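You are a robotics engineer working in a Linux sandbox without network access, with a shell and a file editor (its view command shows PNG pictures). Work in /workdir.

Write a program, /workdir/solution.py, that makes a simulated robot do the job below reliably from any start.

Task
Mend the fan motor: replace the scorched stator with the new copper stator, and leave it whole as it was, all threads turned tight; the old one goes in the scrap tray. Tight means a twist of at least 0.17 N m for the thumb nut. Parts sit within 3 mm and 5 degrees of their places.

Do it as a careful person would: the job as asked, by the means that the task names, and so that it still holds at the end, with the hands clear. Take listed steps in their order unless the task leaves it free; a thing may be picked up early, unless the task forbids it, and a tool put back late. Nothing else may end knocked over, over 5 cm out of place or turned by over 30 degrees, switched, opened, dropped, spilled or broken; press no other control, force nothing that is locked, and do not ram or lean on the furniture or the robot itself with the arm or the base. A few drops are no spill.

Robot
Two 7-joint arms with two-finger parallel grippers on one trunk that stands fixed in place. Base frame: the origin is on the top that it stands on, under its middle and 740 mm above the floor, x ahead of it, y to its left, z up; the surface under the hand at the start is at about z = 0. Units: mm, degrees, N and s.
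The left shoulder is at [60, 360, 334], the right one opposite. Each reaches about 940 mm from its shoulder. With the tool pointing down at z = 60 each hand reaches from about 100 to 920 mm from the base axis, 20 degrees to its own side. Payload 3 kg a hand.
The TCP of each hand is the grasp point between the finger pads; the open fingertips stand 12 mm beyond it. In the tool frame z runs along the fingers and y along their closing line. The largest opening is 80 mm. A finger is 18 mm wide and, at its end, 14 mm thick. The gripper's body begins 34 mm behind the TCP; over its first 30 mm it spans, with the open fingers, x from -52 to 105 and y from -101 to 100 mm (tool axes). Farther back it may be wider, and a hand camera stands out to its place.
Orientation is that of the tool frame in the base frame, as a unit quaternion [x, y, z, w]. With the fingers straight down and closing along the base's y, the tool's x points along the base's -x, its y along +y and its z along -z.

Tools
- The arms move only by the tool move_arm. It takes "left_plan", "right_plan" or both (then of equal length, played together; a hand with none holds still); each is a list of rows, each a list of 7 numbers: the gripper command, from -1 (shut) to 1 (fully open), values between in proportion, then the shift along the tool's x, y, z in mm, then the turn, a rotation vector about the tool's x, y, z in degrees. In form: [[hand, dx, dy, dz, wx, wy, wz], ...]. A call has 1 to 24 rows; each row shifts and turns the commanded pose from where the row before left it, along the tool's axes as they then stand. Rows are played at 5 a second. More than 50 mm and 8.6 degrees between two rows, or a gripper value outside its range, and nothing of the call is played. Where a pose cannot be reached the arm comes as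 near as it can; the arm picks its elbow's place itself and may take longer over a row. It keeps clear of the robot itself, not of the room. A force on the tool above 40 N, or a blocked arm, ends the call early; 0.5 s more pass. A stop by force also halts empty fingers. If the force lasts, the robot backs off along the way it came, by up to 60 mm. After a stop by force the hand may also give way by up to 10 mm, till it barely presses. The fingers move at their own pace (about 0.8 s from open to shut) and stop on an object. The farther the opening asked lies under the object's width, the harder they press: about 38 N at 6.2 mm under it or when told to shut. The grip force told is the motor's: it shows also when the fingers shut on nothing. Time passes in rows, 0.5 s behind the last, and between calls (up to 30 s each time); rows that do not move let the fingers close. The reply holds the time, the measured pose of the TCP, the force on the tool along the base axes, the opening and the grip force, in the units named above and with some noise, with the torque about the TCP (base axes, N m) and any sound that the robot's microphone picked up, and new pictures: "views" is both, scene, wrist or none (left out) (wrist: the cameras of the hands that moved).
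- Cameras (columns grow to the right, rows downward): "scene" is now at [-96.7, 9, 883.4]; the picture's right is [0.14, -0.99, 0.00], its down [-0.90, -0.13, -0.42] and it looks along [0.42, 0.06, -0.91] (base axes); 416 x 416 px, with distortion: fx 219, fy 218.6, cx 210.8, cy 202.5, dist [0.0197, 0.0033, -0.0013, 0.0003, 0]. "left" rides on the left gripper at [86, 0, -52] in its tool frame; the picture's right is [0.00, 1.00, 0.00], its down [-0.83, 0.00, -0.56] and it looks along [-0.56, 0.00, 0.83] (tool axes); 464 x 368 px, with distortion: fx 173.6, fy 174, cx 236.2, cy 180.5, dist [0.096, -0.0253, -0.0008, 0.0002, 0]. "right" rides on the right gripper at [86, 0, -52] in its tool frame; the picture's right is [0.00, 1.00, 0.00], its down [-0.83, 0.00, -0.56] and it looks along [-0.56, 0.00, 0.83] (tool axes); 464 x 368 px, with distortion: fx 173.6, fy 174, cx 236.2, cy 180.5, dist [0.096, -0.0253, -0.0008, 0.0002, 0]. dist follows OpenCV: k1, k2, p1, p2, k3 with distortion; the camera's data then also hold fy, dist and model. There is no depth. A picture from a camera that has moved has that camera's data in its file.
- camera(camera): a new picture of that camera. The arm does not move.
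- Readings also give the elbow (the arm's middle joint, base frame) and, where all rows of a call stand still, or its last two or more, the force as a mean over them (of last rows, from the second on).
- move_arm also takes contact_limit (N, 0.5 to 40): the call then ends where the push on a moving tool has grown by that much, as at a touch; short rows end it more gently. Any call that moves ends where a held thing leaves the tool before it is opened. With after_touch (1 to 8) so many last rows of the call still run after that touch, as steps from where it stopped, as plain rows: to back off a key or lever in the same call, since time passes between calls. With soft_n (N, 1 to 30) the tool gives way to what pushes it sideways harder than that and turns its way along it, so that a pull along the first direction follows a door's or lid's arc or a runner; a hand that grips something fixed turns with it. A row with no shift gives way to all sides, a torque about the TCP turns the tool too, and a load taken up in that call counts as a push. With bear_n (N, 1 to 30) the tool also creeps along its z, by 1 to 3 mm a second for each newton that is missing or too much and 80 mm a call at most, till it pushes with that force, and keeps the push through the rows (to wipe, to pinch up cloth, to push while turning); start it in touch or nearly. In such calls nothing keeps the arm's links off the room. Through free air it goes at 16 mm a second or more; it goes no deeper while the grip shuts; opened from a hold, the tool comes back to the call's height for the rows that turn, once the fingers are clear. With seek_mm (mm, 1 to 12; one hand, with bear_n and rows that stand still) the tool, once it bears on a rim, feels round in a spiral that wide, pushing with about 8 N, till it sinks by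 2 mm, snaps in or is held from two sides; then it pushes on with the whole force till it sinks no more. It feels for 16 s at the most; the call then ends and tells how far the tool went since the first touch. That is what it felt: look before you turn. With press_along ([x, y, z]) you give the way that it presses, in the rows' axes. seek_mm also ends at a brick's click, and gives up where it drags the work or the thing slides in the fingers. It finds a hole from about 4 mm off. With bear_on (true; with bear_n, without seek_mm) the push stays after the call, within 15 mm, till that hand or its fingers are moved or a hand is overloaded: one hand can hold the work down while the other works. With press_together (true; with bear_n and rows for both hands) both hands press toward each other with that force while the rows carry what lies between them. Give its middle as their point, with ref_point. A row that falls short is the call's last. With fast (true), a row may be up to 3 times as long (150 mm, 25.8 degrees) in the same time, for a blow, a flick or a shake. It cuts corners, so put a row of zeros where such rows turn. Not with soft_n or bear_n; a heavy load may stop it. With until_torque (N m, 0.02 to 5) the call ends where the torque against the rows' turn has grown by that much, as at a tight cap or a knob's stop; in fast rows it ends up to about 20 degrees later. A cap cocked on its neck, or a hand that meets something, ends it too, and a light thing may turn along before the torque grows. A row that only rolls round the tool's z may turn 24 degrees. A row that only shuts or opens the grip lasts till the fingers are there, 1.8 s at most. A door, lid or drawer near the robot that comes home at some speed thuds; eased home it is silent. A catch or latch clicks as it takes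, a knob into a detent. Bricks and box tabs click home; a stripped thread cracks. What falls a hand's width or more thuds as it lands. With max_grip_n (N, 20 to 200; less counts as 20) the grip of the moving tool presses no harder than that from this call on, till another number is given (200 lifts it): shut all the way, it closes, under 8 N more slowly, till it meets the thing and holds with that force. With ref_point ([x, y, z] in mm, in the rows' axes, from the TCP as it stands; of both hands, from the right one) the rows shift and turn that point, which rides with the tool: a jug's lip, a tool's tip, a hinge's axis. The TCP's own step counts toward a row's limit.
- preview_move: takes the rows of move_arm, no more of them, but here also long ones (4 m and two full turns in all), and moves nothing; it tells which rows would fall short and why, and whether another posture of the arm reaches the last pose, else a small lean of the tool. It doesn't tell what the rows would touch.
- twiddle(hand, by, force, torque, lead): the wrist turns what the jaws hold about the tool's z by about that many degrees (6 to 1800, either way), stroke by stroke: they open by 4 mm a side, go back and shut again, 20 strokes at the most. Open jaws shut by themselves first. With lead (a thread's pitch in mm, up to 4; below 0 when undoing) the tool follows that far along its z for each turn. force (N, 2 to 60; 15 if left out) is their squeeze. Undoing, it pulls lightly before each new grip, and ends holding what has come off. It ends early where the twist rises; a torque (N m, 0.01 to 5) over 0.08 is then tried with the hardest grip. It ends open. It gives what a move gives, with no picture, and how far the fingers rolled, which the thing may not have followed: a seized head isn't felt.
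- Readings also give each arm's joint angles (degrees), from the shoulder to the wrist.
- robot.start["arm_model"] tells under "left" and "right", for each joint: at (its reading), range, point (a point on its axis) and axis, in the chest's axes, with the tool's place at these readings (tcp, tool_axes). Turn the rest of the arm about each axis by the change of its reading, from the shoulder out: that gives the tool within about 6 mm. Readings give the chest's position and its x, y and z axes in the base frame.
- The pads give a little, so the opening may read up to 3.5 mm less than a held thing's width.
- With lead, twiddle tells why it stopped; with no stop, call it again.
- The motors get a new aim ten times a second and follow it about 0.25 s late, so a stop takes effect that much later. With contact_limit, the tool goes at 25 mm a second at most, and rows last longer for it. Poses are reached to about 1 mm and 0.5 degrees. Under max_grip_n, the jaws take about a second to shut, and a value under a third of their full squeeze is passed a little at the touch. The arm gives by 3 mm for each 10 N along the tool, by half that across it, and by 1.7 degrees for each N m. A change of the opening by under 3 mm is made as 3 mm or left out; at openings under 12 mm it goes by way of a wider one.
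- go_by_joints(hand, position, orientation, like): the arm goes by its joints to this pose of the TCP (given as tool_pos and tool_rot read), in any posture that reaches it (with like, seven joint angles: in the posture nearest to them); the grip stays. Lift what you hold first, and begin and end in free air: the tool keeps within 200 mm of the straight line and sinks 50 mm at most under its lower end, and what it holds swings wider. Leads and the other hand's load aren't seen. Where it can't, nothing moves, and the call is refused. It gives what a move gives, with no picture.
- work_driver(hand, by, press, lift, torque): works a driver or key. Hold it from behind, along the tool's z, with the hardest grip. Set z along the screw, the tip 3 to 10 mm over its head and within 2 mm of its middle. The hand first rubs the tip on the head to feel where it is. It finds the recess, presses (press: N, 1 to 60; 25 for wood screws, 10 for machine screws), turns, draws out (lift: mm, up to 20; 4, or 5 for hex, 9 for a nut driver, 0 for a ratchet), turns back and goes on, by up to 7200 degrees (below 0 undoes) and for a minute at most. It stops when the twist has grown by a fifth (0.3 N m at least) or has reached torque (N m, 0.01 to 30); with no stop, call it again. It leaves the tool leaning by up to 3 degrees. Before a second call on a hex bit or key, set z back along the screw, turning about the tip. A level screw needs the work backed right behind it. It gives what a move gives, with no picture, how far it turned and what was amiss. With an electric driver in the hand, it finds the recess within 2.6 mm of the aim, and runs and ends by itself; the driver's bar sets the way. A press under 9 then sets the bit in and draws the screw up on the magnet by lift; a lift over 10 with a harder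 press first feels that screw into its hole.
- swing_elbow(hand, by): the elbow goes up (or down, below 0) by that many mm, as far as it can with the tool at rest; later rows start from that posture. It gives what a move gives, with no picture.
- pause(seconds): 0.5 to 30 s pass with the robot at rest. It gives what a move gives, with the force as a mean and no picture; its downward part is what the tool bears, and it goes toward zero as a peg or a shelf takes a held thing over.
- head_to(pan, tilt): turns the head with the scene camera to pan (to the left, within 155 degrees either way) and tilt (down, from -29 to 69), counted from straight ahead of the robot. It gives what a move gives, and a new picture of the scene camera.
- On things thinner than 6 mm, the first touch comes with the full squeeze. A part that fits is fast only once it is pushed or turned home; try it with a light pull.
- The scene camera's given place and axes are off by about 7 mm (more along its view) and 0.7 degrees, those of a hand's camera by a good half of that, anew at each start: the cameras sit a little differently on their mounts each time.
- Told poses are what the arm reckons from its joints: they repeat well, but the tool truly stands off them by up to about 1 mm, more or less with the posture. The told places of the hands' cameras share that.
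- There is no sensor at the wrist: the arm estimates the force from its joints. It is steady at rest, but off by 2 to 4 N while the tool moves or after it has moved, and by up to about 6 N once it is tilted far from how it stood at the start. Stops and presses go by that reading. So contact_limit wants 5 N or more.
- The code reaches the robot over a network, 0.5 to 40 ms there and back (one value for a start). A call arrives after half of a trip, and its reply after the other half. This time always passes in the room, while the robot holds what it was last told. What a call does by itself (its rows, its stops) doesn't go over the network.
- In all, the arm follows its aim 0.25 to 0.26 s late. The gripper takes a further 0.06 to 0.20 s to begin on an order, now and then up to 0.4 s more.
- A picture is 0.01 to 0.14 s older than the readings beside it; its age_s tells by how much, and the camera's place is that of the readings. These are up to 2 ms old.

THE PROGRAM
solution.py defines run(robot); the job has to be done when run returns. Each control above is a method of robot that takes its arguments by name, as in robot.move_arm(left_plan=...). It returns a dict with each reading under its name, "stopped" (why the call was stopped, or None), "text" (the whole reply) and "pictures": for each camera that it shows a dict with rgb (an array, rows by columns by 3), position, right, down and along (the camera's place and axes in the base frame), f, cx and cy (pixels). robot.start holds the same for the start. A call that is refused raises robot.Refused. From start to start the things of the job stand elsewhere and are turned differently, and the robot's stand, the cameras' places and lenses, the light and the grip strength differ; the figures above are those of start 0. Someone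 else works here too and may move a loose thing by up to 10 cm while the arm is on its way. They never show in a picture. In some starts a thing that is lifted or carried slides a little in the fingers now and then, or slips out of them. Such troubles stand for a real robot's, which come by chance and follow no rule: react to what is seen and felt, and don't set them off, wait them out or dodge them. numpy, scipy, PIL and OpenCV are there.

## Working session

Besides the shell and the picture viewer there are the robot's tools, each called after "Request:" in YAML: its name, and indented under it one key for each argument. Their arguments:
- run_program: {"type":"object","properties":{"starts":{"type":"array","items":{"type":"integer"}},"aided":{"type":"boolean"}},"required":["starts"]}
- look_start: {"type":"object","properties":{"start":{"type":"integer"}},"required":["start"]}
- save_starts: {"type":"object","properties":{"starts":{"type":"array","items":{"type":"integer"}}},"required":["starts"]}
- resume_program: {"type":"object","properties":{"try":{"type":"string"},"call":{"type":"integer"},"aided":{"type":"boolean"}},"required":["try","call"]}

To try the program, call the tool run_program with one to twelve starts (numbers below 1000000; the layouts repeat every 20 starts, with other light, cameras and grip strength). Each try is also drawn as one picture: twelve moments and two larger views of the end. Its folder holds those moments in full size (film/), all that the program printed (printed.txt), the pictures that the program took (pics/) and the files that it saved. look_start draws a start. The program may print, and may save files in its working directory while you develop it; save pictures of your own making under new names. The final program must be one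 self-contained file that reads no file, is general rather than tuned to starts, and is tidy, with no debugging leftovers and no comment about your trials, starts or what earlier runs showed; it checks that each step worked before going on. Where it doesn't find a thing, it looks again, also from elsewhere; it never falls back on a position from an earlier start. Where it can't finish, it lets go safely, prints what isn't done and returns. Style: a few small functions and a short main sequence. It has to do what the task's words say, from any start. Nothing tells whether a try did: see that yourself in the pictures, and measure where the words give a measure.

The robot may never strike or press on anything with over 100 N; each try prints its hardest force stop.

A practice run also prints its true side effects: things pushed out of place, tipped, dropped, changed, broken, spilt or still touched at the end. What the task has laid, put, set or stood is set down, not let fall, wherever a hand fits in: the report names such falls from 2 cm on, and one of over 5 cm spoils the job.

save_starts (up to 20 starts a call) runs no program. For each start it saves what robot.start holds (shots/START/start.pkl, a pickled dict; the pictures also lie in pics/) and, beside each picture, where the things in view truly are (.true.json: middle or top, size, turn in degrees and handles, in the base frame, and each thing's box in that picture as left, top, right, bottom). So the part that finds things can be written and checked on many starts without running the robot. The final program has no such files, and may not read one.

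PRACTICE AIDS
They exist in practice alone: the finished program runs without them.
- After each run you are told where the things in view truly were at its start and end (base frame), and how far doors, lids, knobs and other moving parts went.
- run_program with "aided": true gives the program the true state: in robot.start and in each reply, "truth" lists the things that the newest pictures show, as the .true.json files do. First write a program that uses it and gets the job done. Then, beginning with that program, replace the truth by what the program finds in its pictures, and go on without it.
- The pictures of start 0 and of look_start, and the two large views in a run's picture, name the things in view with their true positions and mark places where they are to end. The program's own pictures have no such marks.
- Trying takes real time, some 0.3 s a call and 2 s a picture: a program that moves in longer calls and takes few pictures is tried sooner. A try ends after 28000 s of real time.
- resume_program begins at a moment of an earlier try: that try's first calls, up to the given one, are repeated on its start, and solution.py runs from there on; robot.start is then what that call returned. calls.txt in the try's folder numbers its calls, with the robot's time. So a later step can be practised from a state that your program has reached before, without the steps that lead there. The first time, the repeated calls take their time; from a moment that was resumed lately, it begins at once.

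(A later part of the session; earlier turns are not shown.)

```bash
cd /workdir; cat src/a_shapes.py; cat build.sh; cat dev/debug.py
```

```text
"""Mend the fan motor: take it apart, swap its stator and put it together again.

Lengths are in mm and angles in degrees. A pose is a 4 x 4 matrix; a stance is a hand's x, y, z, yaw,
pitch and roll. A hand's own frame has z up, away from the fingertips, and its camera on the -x side.
"""
from collections import namedtuple
from contextlib import suppress
from functools import cached_property, lru_cache
from itertools import chain, cycle, islice, product

import cv2
import numpy as np
from numpy.linalg import inv, norm
from scipy.linalg import null_space
from scipy.ndimage import maximum_filter1d
from scipy.spatial.transform import Rotation


class Setback(Exception):
    """A step did not work; it may be tried again."""


class OutOfReach(Setback):
    """An arm cannot get to where it is to go."""


# ------------------------------------------------------------------ geometry

def frame(x=0.0, y=0.0, z=0.0, yaw=0.0, pitch=0.0, roll=0.0):
    return rigid((x, y, z), Rotation.from_euler("ZYX", (yaw, pitch, roll), degrees=True).as_matrix())


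def rigid(position, axes):
    pose = np.tile(np.eye(4), (*np.shape(axes)[:-2], 1, 1))
    pose[..., :3, 3], pose[..., :3, :3] = position, axes
    return pose


def nudge(step):
    """The pose that shifts by step[:3] and turns by the rotation vector step[3:]."""
    return rigid(step[..., :3], Rotation.from_rotvec(step[..., 3:], degrees=True).as_matrix())


def as_step(pose):
    return np.r_[pose[:3, 3], Rotation.from_matrix(pose[:3, :3]).as_rotvec(degrees=True)]


def as_stance(pose, near_yaw=0.0):
    yaw, pitch, roll = Rotation.from_matrix(pose[:3, :3]).as_euler("ZYX", degrees=True)
    return np.r_[pose[:3, 3], near_yaw + wrap(yaw - near_yaw), pitch, roll]


def apply(pose, points):
    """The points as a pose places them; for a stack of poses, a stack of such points."""
    return points @ pose[..., :3, :3].swapaxes(-1, -2) + (pose[:, None, :3, 3] if pose.ndim > 2 else pose[:3, 3])


def tilt_of(pose):
    return np.degrees(np.arccos(np.clip(pose[..., 2, 2], -1, 1)))


def spun(pose, yaw):
    """The pose turned about the vertical through its origin."""
    return rigid(pose[:3, 3], frame(yaw=yaw)[:3, :3] @ pose[:3, :3])


def raised(stance, height):
    return stance + (0, 0, height, 0, 0, 0)


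def wrap(angle, period=360.0):
    return (angle + period / 2) % period - period / 2


# A shape is a tuple of upright prisms with rounded corners. A "hole" is cut out of those before it,
# and a "blunt" prism takes up room but shows no sharp edges.
Prism = namedtuple("Prism", "length width corner z0 z1 x y sort", defaults=(0.0, 0.0, "sharp"))


def disc(diameter, z0, z1, x=0.0, y=0.0, sort="sharp"):
    return Prism(diameter, diameter, diameter / 2, z0, z1, x, y, sort)


def outline(prism, spacing):
    """Points round a prism and their outward normals, seen from above."""
    a, b, r = prism.length / 2 - prism.corner, prism.width / 2 - prism.corner, prism.corner
    n = max(int(1.6 * r / spacing), 3 if a + b == 0 else int(r > 1))
    points, normals = [], []
    for k, (sx, sy) in enumerate(((1, 1), (-1, 1), (-1, -1), (1, -1))):
        turn = (k + (np.arange(n) + 0.5) / max(n, 1)) * np.pi / 2
        arc = np.c_[np.cos(turn), np.sin(turn)]
        start, side = np.array([sx * a, sy * b]), np.array([-(sx + sy) * a, (sx - sy) * b])
        out = np.array([sx - sy, sx + sy]) / 2
        m = int(norm(side) / spacing)
        points += [start + r * arc, start + r * out + np.outer((np.arange(m) + 0.5) / max(m, 1), side)]
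        normals += [arc, np.tile(out, (m, 1))]
    return np.vstack(points) + (prism.x, prism.y), np.vstack(normals)


def outside(prism, points):
    """How far points lie outside a prism (below 0: inside)."""
    dx = np.maximum(np.abs(points[..., 0] - prism.x) - (prism.length / 2 - prism.corner), 0)
    dy = np.maximum(np.abs(points[..., 1] - prism.y) - (prism.width / 2 - prism.corner), 0)
    dz = np.abs(points[..., 2] - (prism.z0 + prism.z1) / 2) - (prism.z1 - prism.z0) / 2
    return np.maximum(np.sqrt(dx * dx + dy * dy) - prism.corner, dz)


def gaps(shape, points):
    return np.min([outside(prism, points) for prism in shape], axis=0)


def filled(shape, points):
    solid = np.zeros(points.shape[:-1], bool)
    for prism in shape:
        solid = solid & (outside(prism, points) > 0.2) if prism.sort == "hole" else solid | (outside(prism, points) < -0.2)
    return solid


@lru_cache(maxsize=None)
def skin(shape, spacing=3.5):
    """Points all over the outside of a shape."""
    points, rise = [], min(10, 3 * spacing)
    for prism in shape:
        rim = outline(prism, spacing)[0]
        x, y = np.meshgrid(*(np.arange(low, high, spacing) for low, high in zip(rim.min(0), rim.max(0))))
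        face = np.c_[x.ravel(), y.ravel(), np.full(x.size, (prism.z0 + prism.z1) / 2)]
        face = face[outside(prism, face) < 0, :2]
        layers = [(rim, z) for z in np.linspace(prism.z0, prism.z1, 2 + int((prism.z1 - prism.z0) / rise))]
        points += [np.c_[xy, np.full(len(xy), z)] for xy, z in layers + [(face, prism.z0), (face, prism.z1)]]
    points = np.vstack(points)
    return points[filled(shape, points[:, None] + list(product((-0.6, 0.6), repeat=3))).any(1)]


def middle_of(shape):
    return np.array([0, 0, max(prism.z1 for prism in shape) / 2])


def edges(shape, eye, spacing):
    """Points and directions of a shape's rims, and of its sides as they stand out for an eye."""
    points, ways = [], []
    for prism in (prism for prism in shape if prism.sort != "blunt"):
        rim, normal = outline(prism, spacing)
        for z in (prism.z0, prism.z1):
            points.append(np.c_[rim, np.full(len(rim), z)])
            ways.append(np.c_[-normal[:, 1], normal[:, 0], np.zeros(len(rim))])
        rim, ahead = outline(prism, 0.5)[0], np.array([prism.x, prism.y]) - eye[:2]
        bearing = np.arctan2((rim - eye[:2]) @ (-ahead[1], ahead[0]), (rim - eye[:2]) @ ahead)
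        z = np.arange(prism.z0 + spacing / 2, prism.z1 - 1, spacing)
        if prism.sort == "sharp" and np.ptp(bearing) < 2.5:
            for k in (bearing.argmin(), bearing.argmax()):
                points.append(np.c_[np.tile(rim[k], (len(z), 1)), z])
                ways.append(np.tile((0.0, 0.0, 1.0), (len(z), 1)))
    return np.vstack(points), np.vstack(ways)


# ------------------------------------------------------------------ the things of the job

# Each shape stands on z = 0 and looks the same when turned by its period (0: it is round). A grip is a pose
# of the hand on it and the width that the jaws then read; pinches are further grips for when it has fallen.
# Rolled about its x it can rest at each of its tilts, and settles there if let go within its sway of them.
Kind = namedtuple("Kind", "shape colour period grip pinches tilts sway", defaults=(None, (), (0,), 0))
Grip = namedtuple("Grip", "pose width")
STUDS = (-48.0, 48.0)
NUT_SEAT, NUT_FREE = 94.2, 100.8  # the height of a thumb nut when it is tight, and when it leaves the thread
BASE = Kind((Prism(124, 92, 2, 0, 15.3), *(Prism(23, 18, 0.5, 15.3, 21, x) for x in (-44.5, 44.5)),
             Prism(66.8, 66.8, 1, 15.3, 40), Prism(57.6, 57.6, 0.5, 35, 40, sort="hole"),
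             disc(47.5, 15.3, 35, sort="hole"), disc(20, 15.3, 24), disc(9, 15.3, 24, sort="hole"),
             *(disc(10.3, 21, 88, x) for x in STUDS), *(disc(6, 88, 104, x) for x in STUDS)),
            "blue", 180, Grip(frame(z=108), 26))
STATOR = Kind((disc(47, 0, 39.5, sort="blunt"), Prism(56, 56, 5.6, 9.2, 31.7)), "copper", 90,
              Grip(frame(-10, 0, 27), 56), tuple(Grip(frame(z=z), 56) for z in (20, 27)), (0, 90), 15)
SCORCHED = STATOR._replace(colour="black")
ROTOR = Kind((disc(7.5, 0, 19), disc(30.4, 19, 39.7), disc(13.5, 39.7, 59), disc(44, 50, 51.5), disc(7.5, 59, 106)),
             "grey", 0, Grip(frame(z=86), 8), (Grip(frame(z=29), 30), *(Grip(frame(z=z), 8) for z in (6, 74, 86, 96))), (0, 78))
COLLAR = Kind((disc(17.5, 0, 10.5), disc(8.8, 0, 10.5, sort="hole")), "brass", 0,
              Grip(frame(z=13.5), 17.5), (Grip(frame(z=5), 17.5), Grip(frame(z=8), 17.5)), (0, 90), 24)
BRACKET = Kind((*(Prism(8, 19, 0.5, 0, 30, x) for x in (-29, 29)), Prism(120, 40, 8.3, 30, 36), disc(26, 36, 48.5),
                disc(10, 30, 48.5, sort="hole"), *(disc(7.6, 30, 36, x, sort="hole") for x in STUDS)), "grey", 180,
               Grip(frame(z=35.5), 40),
               (Grip(frame(z=46, yaw=90), 26), *(Grip(frame(x, 0, 12, yaw=90), 8) for x in (-29, 29))), (0, 90, 180), 6)
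NUT = Kind((disc(16, 0, 5.2), disc(23.6, 5.2, 14.2), disc(6.5, 0, 14.2, sort="hole")), "brass", 0,
           Grip(frame(z=16), 23), (Grip(frame(z=8), 23), Grip(frame(z=11), 23)), (0, 54, 90, 180), 21)
BLOCK = Kind((Prism(70.2, 70.2, 3.5, 0, 20), disc(9.4, 2, 20, sort="hole")), "tan", 90, Grip(frame(z=18), 70))
TRAY = Kind((Prism(115, 115, 3, 0, 22), Prism(109, 109, 1, 4, 22, sort="hole")), "red", 90, Grip(frame(0, 56, 20), 3))
LEAFLET = Kind((Prism(420, 304, 1, -1, 0),), "cream", 360, tilts=(60.5,))


class Thing:
    """A thing that rests on the table, or on a host (another thing or a hand) with which it moves."""

    def __init__(self, name, kind, host=None, local=np.eye(4)):
        self.name, self.kind, self.host, self.riders, self.lost = name, kind, None, [], False
        self.rest_on(host, local)

    def rest_on(self, host, local):
        if self.host:
            self.host.riders.remove(self)
        if host:
            host.riders.append(self)
        self.host, self.local = host, local

    def lose(self):
        """Notes that this thing, and what rode on it, has to be looked for."""
        for member in self.members():
            member.rest_on(None, member.pose)
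            member.lost = True

    @property
    def pose(self):
        return self.host.pose @ self.local if self.host else self.local

    @property
    def root(self):
        return self.host.root if isinstance(self.host, Thing) else self

    @property
    def radius(self):
        return norm(skin(self.kind.shape)[:, :2], axis=1).max()

    @property
    def middle(self):
        return apply(self.pose, middle_of(self.kind.shape))

    def members(self):
        return [self] + [member for rider in self.riders for member in rider.members()]

    def skin(self, spacing=3.5):
        return np.vstack([apply(member.pose, skin(member.kind.shape, spacing)) for member in self.members()])

    def grounded(self, pose):
        """The pose, raised or lowered till the thing rests on the table."""
        return frame(z=-apply(pose, skin(self.kind.shape))[:, 2].min()) @ pose

    def seen_edges(self, eye, spacing):
        """The edges of this thing and its riders that an eye sees, all in this thing's frame."""
        places = {member: inv(self.pose) @ member.pose for member in self.root.members()}
        found = [(places[member], *edges(member.kind.shape, apply(inv(places[member]), eye), spacing))
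                 for member in self.members()]
        points = np.vstack([apply(place, points) for place, points, _ in found])
        ways = np.vstack([ways @ place[:3, :3].T for place, _, ways in found])
        for steps in (np.r_[1.0, 2.0, 4.0], np.r_[3.0, 5:12, 12:100:2.5]):
            sight = (eye - points) / norm(eye - points, axis=1, keepdims=True)
            rays = points[:, None] + sight[:, None] * steps[:, None]
            hidden = [filled(member.kind.shape, apply(inv(place), rays)).any(1) for member, place in places.items()]
            points, ways = points[~np.any(hidden, axis=0)], ways[~np.any(hidden, axis=0)]
        return points, ways
#!/bin/sh
# build.sh [debug]
cd /workdir; cat src/a_*.py src/b_*.py src/c_*.py src/d_*.py src/e_*.py > solution.py
[ "$1" = debug ] && cat dev/debug.py >> solution.py
python3 -m py_compile solution.py && (python3 -m pyflakes solution.py 2>/dev/null; wc -l solution.py)


# ======== development logging ========
import time as _time, traceback as _tb, functools as _ft
np.set_printoptions(suppress=True, precision=2, linewidth=200)
_L = open('log.txt', 'w'); _S = dict(t=0, truth={}, n=0, bench=None, cpu=_time.process_time())
def _log(*a):
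    print('%6.1f #%d' % (_S['t'], _S['n']), *a, file=_L, flush=True)
_NAMES = {'collar': 'thrust collar', 'motor': 'motor base', 'new stator': 'copper stator', 'bracket': 'bearing bracket'}
_HALF = {'collar': 5, 'motor': 52, 'new stator': 20, 'scorched stator': 20, 'rotor': 53, 'bracket': 24.3, 'thumb nut': 7, 'rotor block': 10, 'scrap tray': 11, 'leaflet': 0}
def _err(thing, pose=None):
    pose = thing.pose if pose is None else pose
    c = apply(pose, np.array([0, 0, _HALF[thing.name]]))
    ts = [t for t in _S['truth'] if t['name'] == _NAMES.get(thing.name, thing.name) and 'centre' in t]
    if not ts: return '-'
    t = min(ts, key=lambda t: norm(c - t['centre']))
    return 'err %s yaw %.1f tilt %s' % (np.round(c - t['centre'], 1), wrap(as_stance(pose)[3] - t['yaw'], thing.kind.period) if thing.kind.period else 0, t['tilt'])
class _Spy:
    def __init__(s, robot): s._r = robot; s.start = robot.start; s.Refused = robot.Refused
    def __getattr__(s, name):
        def call(**kw):
            _S['n'] += 1
            rep = getattr(s._r, name)(**kw); _S['t'] = rep.get('time_s', _S['t'])
            if rep.get('pictures') and 'truth' in rep: _S['truth'] = rep['truth']
            extra = [l[:150] for l in rep['text'].split('\n') if not l.startswith(('left_', 'right_', 'chest', 'head pan', 'time_s', 'left joints', 'right joints', 'stops so far', 'picture', 'scene', 'left:', 'right:'))]
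            side = 'left' if 'left_plan' in kw or kw.get('hand') == 'left' else 'right'
            if name == 'preview_move' and 'fall short' in rep['text']:
                _log('   . preview', rep['text'][rep['text'].index('fall short') + 12:][:230])
            if name not in ('camera', 'head_to', 'preview_move'):
                opts = {k: v for k, v in kw.items() if not k.endswith('_plan') and k not in ('position', 'orientation', 'like')}
                st = as_stance(rigid(rep[side + '_tool_pos'], Rotation.from_quat(rep[side + '_tool_rot']).as_matrix()) @ TURN_OVER)
                _log('   .', side[0], name[:4], len(kw.get(side + '_plan', [])), opts or '', st.round(1).tolist(), 'o', rep[side + '_opening'], 'F', rep[side + '_contact_force'], 'Tz', rep[side + '_wrist_torque'][2], 'q', [int(q) for q in rep[side + '_joint angles']], extra or '')
            return rep
        return call
def _wrap(name, after=None, before=None):
    f = globals()[name]
    @_ft.wraps(f)
    def g(*a, **k):
        if before: before(*a, **k)
        r = f(*a, **k)
        if after: after(r, *a, **k)
        return r
    globals()[name] = g
_fits = []
_wrap('refine', lambda r, *a, **k: _fits.append(r[1]))
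_wrap('spot', lambda r, view, thing, *a: _log('spot', thing.name, r, np.round(_fits, 2), as_stance(thing.pose)[:4].round(1), _err(thing)), lambda *a: _fits.clear())
_wrap('pick_out', lambda r, view, thing, *a: _log('pick_out', thing.name, r, np.round(_fits, 2), as_stance(thing.pose).round(1), _err(thing)), lambda *a: _fits.clear())
_wrap('seen_in_hand', lambda r, view, hand, part, *a: _log('inhand', part.name, 'fit %.2f' % r[1], 'seen', as_stance(r[0]).round(1), 'kept', as_stance(part.local).round(1), _err(part)))
_wrap('calibrate', lambda r, bench, hand: _log('mount', hand.side, as_step(hand.mount).round(2)))
_wrap('survey', lambda r, bench: _log('survey', bench.hand.side, [(t.name, as_stance(t.pose)[[0, 1, 3]].round().tolist()) for t in bench.standing()]))
_wrap('stroke_range', lambda r, *a: _log('range', np.round(r)))
_wrap('lower', lambda r, hand, stance, seek: _log('lower', r, (hand.stance - stance).round(1)))
_wrap('persist', before=lambda step, *a: _log('STEP', step.__name__, [getattr(x, 'name', x) for x in a[1:]], 'cpu %.0f' % (_time.process_time() - _S['cpu'])))
def _lost(bench, part):
    _log('LOST', part.name, 'at', (inv(bench.motor.pose) @ part.pose)[:3, 3].round().tolist())
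def _found(r, bench, part):
    _log('FOUND', part.name, getattr(part.host, 'name', None), apply(inv(bench.motor.pose), part.middle).round().tolist(), 'tilt %.0f' % tilt_of(part.pose), 'fit %.2f' % _S.get('fit', 0), _err(part))
_wrap('find', before=_lost, after=_found)
def _located(r, views, part, heights, near, spread, seats):
    _S['fit'] = r[2]; pose = r[0].pose @ r[1] if r[0] else r[1]
    _log('locate', part.name, len(views), spread, getattr(r[0], 'name', None), as_stance(pose).round(1).tolist(), 'fit %.2f' % r[2], _err(part, pose))
_wrap('locate', after=_located)
_wrap('shut_on', lambda r, hand, part, grip, *a: grip is not part.kind.grip and _log('ODD', part.name, grip.width, hand.stance.round().tolist(), 'o', hand.opening, 'rest %.0f' % tilt_of(best_rest(part, inv(grip.pose), grip.width))))
import pickle as _pk
_vi = View.__init__
def _view_init(s, picture, *a): _vi(s, picture, *a); s.picture = picture
View.__init__ = _view_init
_bi = Bench.__init__
def _bench_init(s, robot): _bi(s, robot); _S['bench'] = s
Bench.__init__ = _bench_init
def _state():
    b = _S['bench']; every = b.things + b.hands
    return dict(things=[(t.name, every.index(t.host) if t.host else None, t.local, t.lost) for t in b.things], clutter=b.clutter, pan=b.pan, truth=_S['truth'],
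                hands=[(h.side, h.aim, h.pose, h.opening, h.jaws, h.mount, h.barred, h.hold and tuple(h.hold)) for h in b.hands])
def _dump(name, **more): _pk.dump(dict(_state(), **more), open('%s_%04d.pkl' % (name, _S['n']), 'wb'))
_hv = Hand.view
def _hand_view(s):
    v = _hv(s); v.hand = (s.pose, s.opening); return v
Hand.view = _hand_view
_wrap('locate', before=lambda views, part, heights, near, spread, seats: _dump('loc%d' % spread, part=_S['bench'].things.index(part), near=near, spread=spread, views=[({k: v.picture[k] for k in v.picture}, v.mount, v.hand) for v in views]))
_wrap('best_grip', lambda r, bench, hand, part: r or (_log('NOGRIP', part.name), _dump('nogrip', part=bench.things.index(part))))
_print = print
def print(*a, **k):
    _print(*a, **k)
    if 'file' not in k:
        _log('PRINT', *a); _dump('setback')
        if 'I do not find' in a[0] and 'SALT' in globals(): raise RuntimeError('stopping early')
_run = run
def run(robot):
    try: _run(_Spy(robot))
    except Exception:
        _log(_tb.format_exc()); raise
    _log('END cpu %.0f' % (_time.process_time() - _S['cpu']))
```

```bash
cd /workdir; cat src/b_vision.py; cat dev/off.py dev/lg.sh dev/sum.sh dev/sub.py
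```

```text
# ------------------------------------------------------------------ seeing

Sighting = namedtuple("Sighting", "view points pixels normals weights")
STANDING = (20, 20, 0.7, 0.01, 0.01, 20)  # how far a thing on the table may be off: shifts, then turns
LOOSE = (20, 20, 6, 1, 1, 20)
SEATED = (0.5, 0.5, 0.5, 0.5, 0.5, 0.5)
MOUNT = (3, 3, 6, 0.5, 0.5, 0.5)
FIXED = (1e-4,) * 6
CELL = 4.0
TABLE = np.moveaxis(np.mgrid[-80:720:CELL, -700:700:CELL, :1], 0, -1)[:, :, 0]
# The least and the most hue, saturation and brightness, with the table taken as a grey of brightness 1.
COLOURS = {"blue": ((190, 0.17, 0.3), (225, 1, 2)), "brass": ((36, 0.33, 0.3), (60, 1, 4)),
           "copper": ((5, 0.17, 0.3), (27, 1, 4)), "tan": ((27, 0.28, 0.7), (44, 0.65, 4)),
           "red": ((-15, 0.4, 0.5), (5, 1, 4)), "grey": ((-60, 0, 0), (300, 0.25, 9)),
           "cream": ((25, 0.06, 0.85), (75, 0.25, 9)), "black": ((-60, 0, 0), (300, 1, 0.5))}


def cells(points):
    index = np.round((points[..., :2] - TABLE[0, 0, :2]) / CELL).astype(int)
    return tuple(np.moveaxis(np.clip(index, 0, np.subtract(TABLE.shape[:2], 1)), -1, 0))


def relief(points):
    """How high points reach over each of the table's cells."""
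    heights = np.zeros(TABLE.shape[:2], np.float32)
    np.maximum.at(heights, cells(points), points[:, 2])
    return heights


def sample(image, pixels, how=cv2.INTER_LINEAR):
    flat = pixels.reshape(-1, 2).astype(np.float32)
    values = cv2.remap(image, np.resize(flat, (len(flat) // 1024 + 1, 1024, 2)), None, how)
    return values.reshape(-1, *image.shape[2:])[:len(flat)].reshape(*pixels.shape[:-1], *image.shape[2:])


class View:
    """A picture with its camera; mount is how the camera truly sits, seen from where it is said to be."""

    def __init__(self, picture, mount=np.eye(4)):
        self.rgb = cv2.GaussianBlur(picture["rgb"].astype(np.float32), (0, 0), 0.6)
        self.told = rigid(picture["position"], np.c_[picture["right"], picture["down"], picture["along"]])
        self.mount = mount
        self.focal = np.array([picture["f"], picture.get("fy", picture["f"])])
        self.middle = np.array([picture["cx"], picture["cy"]])
        self.dist = picture.get("dist", np.zeros(5))
        self.free = np.pad(np.ones(np.subtract(self.rgb.shape[:2], 8), np.uint8), 4)
        self.depth = np.full(self.free.shape, 1e5, np.float32)
        r, g, b = np.moveaxis(self.rgb, 2, 0)
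        tones = np.dstack([(r + g + b) / 3, r - b, (r + b) / 2 - g])
        level = cv2.GaussianBlur(tones[..., 0], (0, 0), 4)[..., None] + 25
        self.du, self.dv = (cv2.Scharr(tones, -1, k, 1 - k) / 32 / level for k in (1, 0))
        uu, vv, uv = (self.du ** 2).sum(2), (self.dv ** 2).sum(2), (self.du * self.dv).sum(2)
        faint = max(0.015 ** 2, 4 * np.median(uu + vv))
        self.grain = np.dstack([uu - vv, 2 * uv]) / (uu + vv + faint)[..., None]

    @property
    def eye(self):
        return (self.told @ self.mount)[:3, 3]

    def project(self, points, mount_step=np.zeros(6)):
        seen = apply(inv(self.told @ self.mount @ nudge(mount_step)), points)
        x, y = np.moveaxis(seen[..., :2] / np.maximum(seen[..., 2:], 1.0), -1, 0)
        k1, k2, p1, p2, k3 = self.dist
        rr = np.minimum(x * x + y * y, 3.0)
        scale = 1 + rr * (k1 + rr * (k2 + rr * k3))
        u = x * scale + 2 * p1 * x * y + p2 * (rr + 2 * x * x)
        v = y * scale + 2 * p2 * x * y + p1 * (rr + 2 * y * y)
        return np.clip(np.stack([u, v], -1) * self.focal + self.middle, -9999, 9999)

    def hide(self, shape, pose, margin=2):
        for prism in (prism for prism in shape if prism.sort != "hole"):
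            rim = outline(prism, 5.0)[0]
            corners = apply(pose, np.vstack([np.c_[rim, np.full(len(rim), z)] for z in (prism.z0, prism.z1)]))
            corners = corners[(corners - self.eye) @ self.told[:3, 2] > 1]
            if len(corners):
                hull = cv2.convexHull(np.round(self.project(corners)).astype(np.int32))
                cv2.fillConvexPoly(self.free, hull, 0)
                cv2.polylines(self.free, [hull], True, 0, 2 * margin + 1)

    def hide_thing(self, thing, margin=2):
        for member in thing.members():
            self.hide(member.kind.shape, member.pose, margin)

    def spots(self, points):
        return tuple(np.clip(np.round(self.project(points)[:, ::-1]).astype(int), 0, np.subtract(self.free.shape, 1)).T)

    def in_sight(self, points):
        return norm(points - self.eye, axis=-1) < self.depth[self.spots(points)] + 6

    def account_for(self, things, sought):
        """Notes what the known things hide, and masks their edges; all of those that might pass for what is sought."""
        points = np.vstack([thing.skin(1.2) for thing in things])
        np.minimum.at(self.depth, self.spots(points), norm(points - self.eye, axis=1))
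        self.depth = cv2.erode(self.depth, np.ones((3, 3))) * self.free
        for thing in things:
            if sought.kind.colour != "brass":
                self.free[self.spots(apply(thing.pose, self.expect(thing, thing.pose, 1.0)[0]))] = 0
            for member in thing.members():
                if member.kind is LEAFLET or member.kind.colour == sought.kind.colour:
                    self.hide(member.kind.shape, member.pose @ frame(y=25 * (member.kind is LEAFLET)), 1)
        self.free = cv2.erode(self.free, np.ones((3, 3)))

    @cached_property
    def colours(self):
        """Hue, saturation and brightness of each pixel, with the table taken as a grey of brightness 1."""
        table = self.spots(TABLE[norm(TABLE - (260, 0, 0), axis=-1) < 330])
        bare = self.rgb[table][self.free[table] > 0]
        colours = cv2.cvtColor(self.rgb / (np.median(bare, axis=0) if len(bare) else np.float32(100)), cv2.COLOR_RGB2HSV)
        colours[..., 0] = wrap(colours[..., 0] - 120) + 120
        return colours

    def coloured(self, name):
        return cv2.inRange(self.colours, *np.float64(COLOURS[name])) // 255

    def from_above(self, mask, height):
        """Which of the table's cells show a mask of the picture, at a height over the table."""
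        return sample(np.uint8(mask & self.free), self.project(TABLE + (0, 0, height)), cv2.INTER_NEAREST)

    def pixel_size(self, pose):
        return norm(self.eye - pose[:3, 3]) / self.focal[0]

    def expect(self, thing, pose, spacing):
        """A thing's edge points (in its own frame), their pixels, and the edges' normals in the picture."""
        points, ways = thing.seen_edges(apply(inv(pose), self.eye), max(2.0, spacing * self.pixel_size(pose)))
        points, ways = (lines[self.in_sight(apply(pose, points))] for lines in (points, ways))
        pixels = self.project(apply(pose, points))
        along = self.project(apply(pose, points + 0.1 * ways)) - pixels
        return points, pixels, along[:, ::-1] * (1, -1) / np.maximum(norm(along, axis=1, keepdims=True), 1e-9)

    def agreement(self, pixels, normals):
        """From 0 to 1: how well the picture has edges that run as expected."""
        doubled = np.c_[normals[:, 0] ** 2 - normals[:, 1] ** 2, 2 * normals[:, 0] * normals[:, 1]]
        free = sample(self.free, pixels, cv2.INTER_NEAREST)
        total = ((sample(self.grain, pixels) * doubled).sum(-1) * free).sum(-1)
        return total / np.maximum(free.sum(-1), max(0.4 * len(normals), 1))

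    def fit(self, thing, pose):
        return self.agreement(*self.expect(thing, pose, 2.0)[1:])

    def sighting(self, thing, pose, reach):
        """For each edge point, the best edge in the picture within reach pixels."""
        points, pixels, normals = self.expect(thing, pose, 2.0)
        steps = np.arange(-reach - 0.5, reach + 0.6, 0.5)
        line = pixels[:, None] + steps[:, None] * normals[:, None]
        slopes = [sample(slope, line, cv2.INTER_CUBIC) for slope in (self.du, self.dv)]
        strength = norm(slopes[0] * normals[:, None, :1] + slopes[1] * normals[:, None, 1:], axis=-1)
        peak = (strength[:, 1:-1] >= strength[:, :-2]) & (strength[:, 1:-1] > strength[:, 2:])
        best = 1 + (peak * np.sqrt(strength[:, 1:-1]) * np.exp(-0.5 * (steps[1:-1] / reach) ** 2)).argmax(1)
        before, top, after = (strength[np.arange(len(best)), best + k] for k in (-1, 0, 1))
        shift = steps[best] + np.clip(0.25 * (after - before) / np.maximum(2 * top - before - after, 1e-9), -1, 1)
        weights = peak.any(1) * top ** 2 / (top ** 2 + 0.04 ** 2) * sample(self.free, pixels, cv2.INTER_NEAREST)
        return Sighting(self, points, pixels + shift[:, None] * normals, normals, weights * 40 / max(weights.sum(), 40))


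def solve(sightings, pose, pivot, slack, mount_slack=FIXED, tolerance=0.4):
    """The pose, moved about a pivot, and the step of the camera's mount that explain the sightings best."""
    def moved(steps):
        return pivot @ nudge(steps[:6]) @ inv(pivot) @ pose

    def misses(steps):
        return np.concatenate([((s.view.project(apply(moved(steps), s.points), steps[6:]) - s.pixels)
                                * s.normals).sum(1) for s in sightings])

    steps, prior = np.zeros(12), (0.4 / np.r_[slack, mount_slack]) ** 2
    miss = misses(steps)
    slope = np.array([misses(0.01 * unit) - miss for unit in np.eye(12)]).T / 0.01
    for width in tolerance * np.array([30, 10, 3, 1.5, 1, 1, 1]):
        weights = np.concatenate([s.weights for s in sightings]) / (1 + (miss / width) ** 2)
        weighed = slope.T * weights
        steps = steps - np.linalg.solve(weighed @ slope + np.diag(prior), weighed @ miss + prior * steps)
        miss = misses(steps)
    return moved(steps), steps[6:]


def refine(views, thing, start, slack=STANDING, pivot=None):
    """The pose near start at which a thing's edges fit the pictures, and how well they fit."""
    pivot, pose = frame(*start[:3, 3]) if pivot is None else pivot, start
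    if not thing.kind.period and abs(start[2, 2]) > 0.95:
        slack = (*slack[:5], 0.01)
    for reach in (3.0, 2.0, 1.2):
        pose = solve([view.sighting(thing, pose, reach) for view in views], start, pivot, slack, FIXED, 0.3 * reach)[0]
    return pose, np.mean([view.fit(thing, pose) for view in views])


def search(view, thing, guess, reach, spread):
    """The pose that fits best within reach (along x, y and z) of the guess and a spread of yaw to either side."""
    step = 1.5 * view.pixel_size(guess)
    shifts = step * np.mgrid[tuple(slice(-int(far / step), int(far / step) + 1) for far in reach)].reshape(3, -1).T
    yaw_step = np.degrees(1.5 * step / thing.radius)
    count, best = int(spread / yaw_step + 0.5), (-1.0, guess)
    for yaw in yaw_step * np.arange(-count, count + 1):
        pose = spun(guess, yaw)
        points, _, normals = view.expect(thing, pose, 4.0)
        scores = view.agreement(view.project(apply(pose, points) + shifts[:, None]), normals)
        if scores.max() > best[0]:
            best = scores.max(), frame(*shifts[scores.argmax()]) @ pose
    return best[1]


def kernel(radius):
    return cv2.getStructuringElement(cv2.MORPH_ELLIPSE, (2 * int(radius / CELL + 0.5) + 1,) * 2)


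def patches(view, thing, top):
    """The middles of the patches that have a thing's colour and about its size."""
    mask = view.from_above(view.coloured(thing.kind.colour), 20.0 if thing.kind is BASE else top / 2)
    mask = cv2.morphologyEx(mask, cv2.MORPH_CLOSE, kernel(min(0.4 * thing.radius, 25)))
    _, _, stats, middles = cv2.connectedComponentsWithStats(mask)
    share = stats[:, cv2.CC_STAT_AREA] * CELL ** 2 / thing.radius ** 2
    return [TABLE[0, 0] + (CELL * row, CELL * column, 0)
            for (column, row), size in zip(middles[1:], share[1:]) if 0.12 < size < 9]


def detect(view, thing, near):
    """The likeliest pose in which a picture shows a thing standing on the table by itself, if there is one."""
    rest = thing.grounded(frame(yaw=-90, roll=thing.kind.tilts[0]))
    reach, spread = 8 + min(0.6 * thing.radius, 70), 40 if thing.kind is LEAFLET else thing.kind.period / 2
    vivid, best = view.from_above(view.colours[..., 1] > 0.3, 10), (0.22, None)
    middles = patches(view, thing, apply(rest, skin(thing.kind.shape))[:, 2].max())
    for middle in sorted(middles, key=lambda middle: norm(middle[:2] - near))[:6]:
        pose, fit = refine([view], thing, search(view, thing, frame(*middle) @ rest, (reach, reach, 0), spread))
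        around = np.abs(norm(TABLE[..., :2] - pose[:2, 3], axis=-1) - thing.radius - 25) < 12
        merit = fit - vivid[around].sum() / max(around.sum(), 1) - max(norm(pose[:2, 3] - near) - 150, 0) / 1200
        best = max(best, (merit, pose), key=lambda entry: entry[0])
    return best[1]


# ------------------------------------------------------------------ seeing a part that lies anyhow

CHANCE = np.random.default_rng(0)
SIDES = np.array([frame(yaw=137.5 * k, pitch=np.degrees(np.arcsin(z)))[:3, 0]
                  for k, z in enumerate(np.linspace(-0.993, 0.993, 150))])  # directions spread evenly all round
FLAT, ANYHOW = np.array([1, 1, 0.05, 0, 0, 1]), np.ones(6)  # the shifts and turns that a pose is free to make


@lru_cache(maxsize=None)
def aspects(shape):
    """A shape as seen from each of the sides: 64 points on its edges, their ways, and 64 points round its contour."""
    found, middle = [], middle_of(shape)
    for side in SIDES:
        lines, plane = np.hstack(Thing("", Kind(shape, None, 0)).seen_edges(middle + 200 * side, 2.0)), null_space([side])
        hull = cv2.convexHull(np.float32((skin(shape, 2.0) - middle) @ plane))[:, 0]
        run = np.cumsum(norm(hull - np.roll(hull, 1, axis=0), axis=1))
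        contour = np.array([np.interp(np.arange(64) / 64, run / run[-1], axis, period=1) for axis in hull.T])
        found.append(np.c_[lines[np.linspace(0, len(lines) - 1, 64).astype(int)], middle + (plane @ contour).T])
    return np.split(CHANCE.permutation(found, axis=1), 3, axis=-1)


def traces(view, kind, blur):
    """Layers of a picture: its unexplained edges near a part's colour and that colour, blurred; and its depth."""
    mask, reach = view.coloured(kind.colour), 29 if kind is STATOR else 5
    weights = 0.3 + 0.7 * cv2.dilate(mask, np.ones((reach, reach)))
    layers = np.float32(np.dstack([view.grain * weights[..., None], mask]) * view.free[..., None])
    return np.dstack([cv2.GaussianBlur(layers, (0, 0), blur), view.depth])


def likeness(views, fields, kind, poses, count):
    """For each of many poses, how well so many of a part's edges agree with the traces in the pictures."""
    (points, ways, contours), middle, total, seen = aspects(kind.shape), middle_of(kind.shape), 0, 0
    for view, field in zip(views, fields):
        side = ((np.einsum("nij,ni->nj", poses[:, :3, :3], view.eye - poses[:, :3, 3]) - middle) @ SIDES.T).argmax(1)
        placed = apply(poses, points[side, :count])
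        pixels = view.project(placed)
        du, dv = np.moveaxis(view.project(apply(poses, points[side, :count] + ways[side, :count])) - pixels, -1, 0)
        cos, sin, _, depth = np.moveaxis(sample(field, pixels, cv2.INTER_NEAREST), -1, 0)
        agreement = (cos * (dv * dv - du * du) - sin * 2 * du * dv) / (du * du + dv * dv + 1e-9)
        if kind.colour == "brass":  # its shine makes false edges, so what counts most is that its colour fills it
            rim, centre = (view.project(apply(poses, local)) for local in (contours[side, :count], middle[None]))
            inner, outer = (sample(field, centre + scale * (rim - centre))[..., 2] for scale in (0.9, 1.2))
            agreement = (agreement + 3 * (inner - outer)) / 4
        in_sight = norm(placed - view.eye, axis=-1) < depth + 6
        total, seen = total + (in_sight * agreement).sum(1), seen + in_sight.sum(1)
    return total / np.maximum(seen, 0.7 * count * len(views))


def tumbles(kind, heights, near, spread, anyhow, count=8000):
    """Poses in which a part may have come down on the heights: at one of its tilts, or anyhow."""
    lowest = np.cos(np.radians(min(180, kind.tilts[-1] + 25)))
    tilts = np.degrees(np.arccos(CHANCE.uniform(lowest, 1, count))) if anyhow else CHANCE.choice(kind.tilts, count)
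    angles = np.c_[CHANCE.uniform(0, 360, count), tilts, anyhow * CHANCE.uniform(0, 360, count)]
    poses = rigid(np.c_[CHANCE.normal(near, spread, (count, 2)), np.zeros(count)],
                  Rotation.from_euler("ZXZ", angles, degrees=True).as_matrix()) @ frame(*-middle_of(kind.shape))
    points = apply(poses, CHANCE.choice(skin(kind.shape), 120))
    poses[:, 2, 3] += (heights[cells(points)] - points[..., 2]).max(1)
    return poses


def snags(seat, count=8000):
    """Poses in which a part may be caught, askew, above its seat."""
    steps = CHANCE.normal(0, (5, 5, 20, 14, 14, 14), (count, 6))
    return seat @ nudge(np.c_[steps[:, :2], np.abs(steps[:, 2]), steps[:, 3:]])


def climb(views, kind, batches, freedom):
    """Takes the likeliest poses of each batch and improves them by small chance steps; returns the best."""
    fields = [traces(view, kind, 2.5) for view in views]
    poses = np.vstack([batch[np.argsort(-likeness(views, fields, kind, batch, 20))[:100]] for batch in batches])
    lever = np.r_[1, 1, 1, [85 / norm(skin(kind.shape) - middle_of(kind.shape), axis=1).max()] * 3]
    for blur, stride in zip(np.geomspace(2.8, 0.6, 10), np.geomspace(4, 0.5, 10)):
        brood = 8 if len(poses) > 500 else 24
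        steps = CHANCE.normal(0, stride, (len(poses) * brood, 6)) * CHANCE.random((len(poses) * brood, 1))
        steps[::brood] = 0
        poses = np.repeat(poses, brood, axis=0)
        pivots = rigid(apply(poses, middle_of(kind.shape)[None])[:, 0], np.tile(np.eye(3), (len(poses), 1, 1)))
        poses = pivots @ nudge(steps * freedom * lever) @ inv(pivots) @ poses
        fields = [traces(view, kind, blur) for view in views]
        scores = likeness(views, fields, kind, poses, 32 if brood == 8 else 64).reshape(-1, brood)
        best = np.argsort(-scores.max(1))[:int(0.6 * len(scores)) + 1]
        poses = poses[best * brood + scores.argmax(1)[best]]
    return poses[0]


def locate(views, part, heights, near, spread, seats):
    """A fallen part's likeliest host and pose, and how well that fits. Table and seats are believed more readily."""
    kind, seated = part.kind, [host.pose @ seat for host, seat in seats]
    flat = climb(views, kind, (tumbles(kind, 0 * heights, near, spread, False) for _ in range(20)), FLAT)
    anyhow = climb(views, kind, chain((tumbles(kind, heights, near, 0.7 * spread, True) for _ in range(30)),
                                      (snags(pose) for pose in islice(cycle(seated), 8))), ANYHOW)
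    poses = [refine(views, part, anyhow, (3, 3, 3, 6, 6, 6))[0], refine(views, part, part.grounded(flat))[0],
             *(refine(views, part, pose, SEATED)[0] for pose in seated)]
    fits = likeness(views, [traces(view, kind, 0.6) for view in views], kind, np.array(poses), 64)
    apart = [norm(apply(pose, middle_of(kind.shape)) - apply(anyhow, middle_of(kind.shape))) for pose in seated]
    best = np.argmax(fits + [0, 0.04, *(0.3 if distance < 4 else 0.08 for distance in apart)])
    return (*(seats[best - 2] if best > 1 else (None, poses[best])), fits[best])
import pickle, sys, time
for f in ('a_shapes', 'b_vision', 'c_hand', 'd_bench', 'e_job'): exec(compile(open(f'/workdir/src/{f}.py').read(), f, 'exec'))
np.set_printoptions(suppress=True, precision=1, linewidth=200)
class Fake:
    class Refused(Exception): pass
    def __init__(s, n): s.start = pickle.load(open(f'/workdir/shots/{n}/start.pkl', 'rb'))
    def preview_move(s, **k): return {'text': ''}
def from_truth(n):
    import json
    t = {t['name']: t for t in json.load(open(f'/workdir/shots/{n}/pics/000_scene.true.json'))['things'] if 'centre' in t}
    b = Bench(Fake(n))
    for th, name in ((b.motor, 'motor base'), (b.block, 'rotor block'), (b.new, 'copper stator'), (b.tray, 'scrap tray')):
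        th.local = frame(*t[name]['centre'][:2], 0, t[name]['yaw']) if name in t else frame(300, -600)
    b.leaflet.local = frame(900, 0); b.pan = -45
    return b
def restore(path):
    d = pickle.load(open(path if path.startswith('/') else '/workdir/runs/' + path, 'rb')); b = Bench(Fake(0))
    b.hands.sort(key=lambda h: h.side != d['hands'][0][0]); every = b.things + b.hands
    for t, (name, host, local, lost) in zip(b.things, d['things']): t.rest_on(None if host is None else every[host], local); t.lost = lost
    b.clutter, b.pan = d['clutter'], d['pan']
    for h, (side, aim, pose, opening, jaws, mount, barred, hold) in zip(b.hands, d['hands']):
        h.aim = h.stance = aim; h.pose, h.opening, h.jaws, h.mount, h.barred, h.hold = pose, opening, jaws, mount, barred, hold and Grip(*hold)
    return b, d
def views_of(b, d):
    out = []
    for pic, mount, (pose, opening) in d['views']:
        v = View(pic, mount); v.free[PALM_ROW:] = 0; v.hide(fingers(opening), pose, 1); v.account_for(b.standing(), b.things[d['part']]); out.append(v)
    return out
#!/bin/sh
# lg.sh run_start from to [all]
awk -v a=$2 -v b=$3 '{n=$0; sub(/^ *[0-9.]+ #/,"",n); n=n+0; if (n>=a && n<=b) print}' /workdir/runs/$1/log.txt | { [ -n "$4" ] && cat || grep -v '   \. '; } | sed -e "s/the force on the tool changed by as much as was asked; the commanded.*/TOUCH/" -e "s/; the commanded pose.*//" -e "s/{'contact_limit': 7.0}/cl/" -e "s/{'views': 'wrist'}/pic/" -e "s/{'max_grip_n': 200}/grip/" -e 's/   \. / /' -e 's/  */ /g' -e 's/, / /g' -e 's/ (right hand)//' -e 's/ (left hand)//'| cut -c1-${W:-190}
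#!/bin/sh
# sum.sh RUN : the setbacks of each start
for d in /workdir/runs/$1_start*; do echo "== $(basename $d): $(grep -c ' STEP ' $d/log.txt) steps; $(tail -1 $d/log.txt | cut -c1-60)"; grep -v '   \. ' $d/log.txt | grep 'PRINT\|NOGRIP\|ODD\|INJECT\|FOUND\|Error\|lower False' | sed -e 's/  */ /g' -e 's/, / /g' -e 's/PRINT Trying again: /! /' -e 's/\.0\b//g' -e 's/Not done.*//' | cut -c1-${W:-150} | head -${N:-14}; done
def sub(p, old, new):
    p='/workdir/'+{'a':'src/a_shapes.py','b':'src/b_vision.py','c':'src/c_hand.py','d':'src/d_bench.py','e':'src/e_job.py','f':'src/f_main.py','g':'dev/debug.py'}.get(p,p)
    s=open(p).read(); assert s.count(old)==1, (p, old, s.count(old)); open(p,'w').write(s.replace(old,new))
def between(p, a, b, new):
    p='/workdir/'+{'a':'src/a_shapes.py','b':'src/b_vision.py','c':'src/c_hand.py','d':'src/d_bench.py','e':'src/e_job.py','f':'src/f_main.py','g':'dev/debug.py'}.get(p,p)
    s=open(p).read(); i=s.index(a); j=s.index(b,i) if b else len(s); open(p,'w').write(s[:i]+new+s[j:])
```

```bash
cd /workdir; N=30 dev/sum.sh 037 | head -120; ls runs/037_start57 | head -40
```

```text
== 037_start38: 12 steps; 1971.2 #974 END cpu 515
 367.4 #220 ODD bracket 26 [452 -56 54 15 0 0] o 25.6 rest 0
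 400.2 #243 FOUND bracket None [316 149 26] tilt 0 fit 0.83 err [-0.5 1. 2.5] yaw -1 tilt 0
 439.1 #250 ODD bracket 26 [492 -95 54 195 0 0] o 25.6 rest 0
 472.2 #271 FOUND bracket None [317 149 26] tilt 0 fit 0.83 err [-0.7 0.5 2.1] yaw -0.1 tilt 0
 511.2 #278 ODD bracket 26 [492 -95 54 165 0 -0] o 25.6 rest 0
 548.2 #302 FOUND bracket None [317 149 26] tilt 0 fit 0.83 err [-0.3 0.4 2. ] yaw -1.1 tilt 0
 586.4 #309 ODD bracket 26 [493 -96 54 165 0 0] o 25.6 rest 0
 618.7 #330 FOUND bracket None [317 149 26] tilt 0 fit 0.82 err [-0.4 0.6 1.9] yaw -0.5 tilt 0
 653.6 #337 ODD bracket 26 [492 -95 53 164 0 0] o 25.6 rest 0
 690.2 #361 FOUND bracket None [316 149 26] tilt 0 fit 0.82 err [0.2 1. 2. ] yaw -1.1 tilt 0
 728.5 #368 ODD bracket 26 [492 -95 54 165 0 -0] o 25.6 rest 0
 760.5 #389 FOUND bracket None [316 149 26] tilt 0 fit 0.79 err [0.1 1.1 1.8] yaw -1 tilt 0
 979.8 #498 ! the bracket slipped out of the fingers.
1015.9 #514 FOUND bracket None [270 124 26] tilt 0 fit 0.80 err [-0.4 0.3 2.8] yaw -0.5 tilt 0
1051.1 #521 ODD bracket 26 [450 -64 54 160 0 -0] o 25.6 rest 0
1083.6 #542 FOUND bracket None [317 151 26] tilt 0 fit 0.83 err [0.2 0.1 2.1] yaw -0.1 tilt 0
1119.3 #549 ODD bracket 26 [494 -96 54 165 -0 -0] o 25.6 rest 0
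1156.1 #573 FOUND bracket None [316 151 25] tilt 0 fit 0.80 err [0.3 0.9 2. ] yaw -0.2 tilt 0
1191 #580 ODD bracket 26 [492 -95 54 165 0 -0] o 25.6 rest 0
1222.7 #601 FOUND bracket None [316 151 25] tilt 0 fit 0.83 err [-0.4 1. 1.9] yaw -0.2 tilt 0
1258.4 #608 ODD bracket 26 [492 -95 54 165 0 0] o 25.6 rest 0
1294.8 #632 FOUND bracket None [316 151 26] tilt 0 fit 0.80 err [0.2 1.1 2.1] yaw -1 tilt 0
1330.7 #639 ODD bracket 26 [492 -95 54 165 -0 -0] o 25.6 rest 0
1362.8 #660 FOUND bracket None [317 151 25] tilt 0 fit 0.80 err [-0.5 0.6 2. ] yaw -0.6 tilt 0
1399 #667 ODD bracket 26 [492 -96 54 165 -0 0] o 25.6 rest 0
1435.6 #691 FOUND bracket None [317 151 25] tilt 0 fit 0.80 err [-0.6 0.4 1.9] yaw -0.7 tilt 0
1469.6 #698 ODD bracket 26 [492 -95 54 166 0 0] o 25.6 rest 0
1501.3 #719 FOUND bracket None [317 151 25] tilt 0 fit 0.83 err [-0.3 0.4 1.9] yaw -0.4 tilt 0
1534 #726 ODD bracket 26 [493 -95 53 164 0 -0] o 25.6 rest 0
1671.4 #789 FOUND bracket motor [-0 0 83] tilt 0 fit 0.32 err [-0.2 1.5 1.9] yaw -0.1 tilt 0
== 037_start39: 2 steps;  195.4 #93 END cpu 14
 151.4 #73 ! the right hand fell short of [ 20. 145. 160. 180. 0. 0.].
 169.1 #79 ! the right hand has no room at [ 20. 145.].
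 176.5 #83 ! the right hand has no room at [ 20. 145.].
 183.8 #87 ! the right hand has no room at [ 20. 145.].
 191.2 #91 PRINT Giving up: the right hand has no room at [ 20. 145.]. 
== 037_start40: 12 steps;  977.8 #586 END cpu 82
 539.1 #335 ! the bracket is not where it was.
 615.5 #360 FOUND bracket None [139 334 25] tilt 0 fit 0.78 err [-0.3 0.3 0.7] yaw 0.1 tilt 0
== 037_start43: 12 steps;  851.8 #532 END cpu 35
== 037_start46: 12 steps;  879.2 #536 END cpu 40
== 037_start50: 12 steps; 2072.3 #991 END cpu 555
 322.5 #189 ! the thumb nut slipped out of the fingers.
 469.8 #238 FOUND thumb nut None [74 96 6] tilt 180 fit 0.87 err [ 0.3 -1.1 -1.3] yaw 0 tilt 180
 469.8 #238 NOGRIP thumb nut
 508.9 #245 ODD thumb nut 23 [227 -40 18 165 0 0] o 21.2 rest 0
 548 #268 FOUND thumb nut None [104 343 6] tilt 180 fit 0.90 err [ 0.1 -0.7 -0.7] yaw 0 tilt 180
 587.6 #275 ODD thumb nut 23 [444 -160 16 173 45 -0] o 21.2 rest 111
 629.8 #299 FOUND thumb nut None [117 361 5] tilt 0 fit 0.92 err [ 0.1 -0.9 -1.7] yaw 0 tilt 0
 738.3 #358 ! the rotor slipped out of the fingers.
 773.3 #373 FOUND rotor motor [0 0 71] tilt 0 fit 0.62 err [ 0.3 -0.5 -0.1] yaw 0 tilt 0
 820.4 #381 FOUND collar rotor [0 -0 85] tilt 0 fit 0.70 err [ 0.3 -0.5 2.9] yaw 0 tilt 0
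 867.2 #396 ! the rotor slipped out of the fingers.
 940 #422 FOUND rotor None [-49 117 21] tilt 78 fit 0.43 err [ 0.6 -0.4 -1.5] yaw 0 tilt 78
1042.5 #449 FOUND collar None [-197 145 4] tilt 0 fit 0.79 err [ 0.2 -0.4 -1.9] yaw 0 tilt 0
1086.2 #458 ODD rotor 8 [341 83 34 17 18 0] o 7.1 rest 0
1252.7 #524 ! I cannot bring the rotor to its place.
1315.1 #551 FOUND rotor None [-162 0 20] tilt 78 fit 0.42 err [ 0.5 -1.6 -1.8] yaw 0 tilt 78
1358.6 #560 ODD rotor 8 [234 196 25 106 -18 0] o 7.3 rest 0
1360.2 #566 ! the right hand has no room at [357. 269.].
1423.7 #598 FOUND rotor None [-166 -3 54] tilt 0 fit 0.50 err [-0.1 -0.5 0.6] yaw 0 tilt 0
1486.9 #628 ODD collar 17.5 [370 200 15 116 -5 0] o 16.8 rest 0
1572 #663 FOUND collar None [-160 16 3] tilt 0 fit 0.77 err [-0.6 -0.3 -1.7] yaw 0 tilt 0
== 037_start52: 7 steps;  506.7 #283 END cpu 27
 433.1 #256 ! the right hand fell short of [144. 221. 77. 126. -0. 0.].
 457.2 #266 ! the right hand fell short of [144. 221. 77. 126. -0. 0.].
 477.1 #273 ! the right hand fell short of [144. 221. 77. 126. -0. 0.].
 497 #280 PRINT Giving up: the right hand fell short of [144. 221. 77. 126. -0. 0.]. 
== 037_start57: 11 steps; 1014.7 #489 END cpu 313
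 683.8 #408 ! the fingers did not close on the thumb nut.
 774.3 #439 FOUND thumb nut None [-135 63 7] tilt 0 fit 0.81 err [-1.1 -0.6 -1.7] yaw 0 tilt 16
 774.3 #439 NOGRIP thumb nut
 774.3 #439 NOGRIP thumb nut
 774.3 #439 ! I cannot get at the thumb nut.
 842.1 #454 FOUND thumb nut None [-135 62 8] tilt 0 fit 0.84 err [-1.3 -0.8 -1.2] yaw 0 tilt 16
 842.1 #454 NOGRIP thumb nut
 842.1 #454 NOGRIP thumb nut
 842.1 #454 ! I cannot get at the thumb nut.
 907.9 #469 FOUND thumb nut None [-135 63 8] tilt 0 fit 0.88 err [-1.3 -0.7 -1.5] yaw 0 tilt 16
 907.9 #469 NOGRIP thumb nut
 907.9 #469 NOGRIP thumb nut
 907.9 #469 ! I cannot get at the thumb nut.
 975.4 #486 FOUND thumb nut None [-135 62 7] tilt 0 fit 0.87 err [-1.2 -0.7 -1.3] yaw 0 tilt 16
 975.4 #486 NOGRIP thumb nut
 975.4 #486 NOGRIP thumb nut
 975.4 #486 PRINT Giving up: I cannot get at the thumb nut. 
== 037_start59: 11 steps; 1231.0 #688 END cpu 80
 125 #59 ! the right hand fell short of [ 20. 158. 160. 164. -0. -0.].
 162.2 #70 ! the right hand fell short of [ 20. 158. 160. 164. -0. -0.].
 199.1 #81 ! the right hand fell short of [ 20. 158. 160. 164. -0. -0.].
 859.6 #532 ! the right hand fell short of [ 32. 151. 170. 155. -0. -0.].
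 966.7 #595 ! the thumb nut slipped out of the fingers.
1009.1 #614 FOUND thumb nut None [116 -30 6] tilt 0 fit 0.88 err [-0. 0.8 -0.6] yaw 0 tilt 0
1099 #647 ! the right hand fell short of [ 21. 156. 166. 244. 0. -0.].
1136.7 #659 ! the right hand fell short of [ 21. 156. 166. 244. 0. -0.].
1175.8 #671 ! the right hand fell short of [ 21. 156. 166. 244. 0. -0.].
1214.6 #683 PRINT Giving up: the right hand fell short of [ 21. 156. 166. 244. 0. -0.]. 
== 037_start77: 12 steps;  890.9 #543 END cpu 39
== 037_start79: 2 steps;  314.8 #126 END cpu 16
 167.9 #77 ! the right hand fell short of [ 21. 156. 160. 164. 0. -0.].
 185.2 #83 ! the right hand has no room at [ 21. 156.].
 192.4 #87 ! the right hand has no room at [ 21. 156.].
 219.4 #96 ! the right hand fell short of [ 21. 156. 160. 164. 0. -0.].
 236.8 #102 ! the right hand has no room at [ 21. 156.].
 263.7 #111 ! the right hand fell short of [ 21. 156. 160. 164. 0. -0.].
 300.6 #122 PRINT Giving up: the right hand fell short of [ 21. 156. 160. 164. 0. -0.]. 
== 037_start99: 2 steps;  207.8 #107 END cpu 17
 163.1 #87 ! the right hand fell short of [ 18. 145. 159. 180. 0. -0.].
 181.1 #93 ! the right hand has no room at [ 18. 145.].
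 188.6 #97 ! the right hand has no room at [ 18. 145.].
 196 #101 ! the right hand has no room at [ 18. 145.].
 203.3 #105 PRINT Giving up: the right hand has no room at [ 18. 145.]. 
calls.txt
film
film.png
loc25_0439.pkl
loc25_0454.pkl
loc25_0469.pkl
loc25_0486.pkl
loc70_0427.pkl
loc70_0454.pkl
loc70_0469.pkl
loc70_0486.pkl
log.txt
nogrip_0439.pkl
nogrip_0454.pkl
nogrip_0469.pkl
nogrip_0486.pkl
pics
printed.txt
setback_0408.pkl
setback_0439.pkl
setback_0454.pkl
setback_0469.pkl
setback_0486.pkl
solution.py
```

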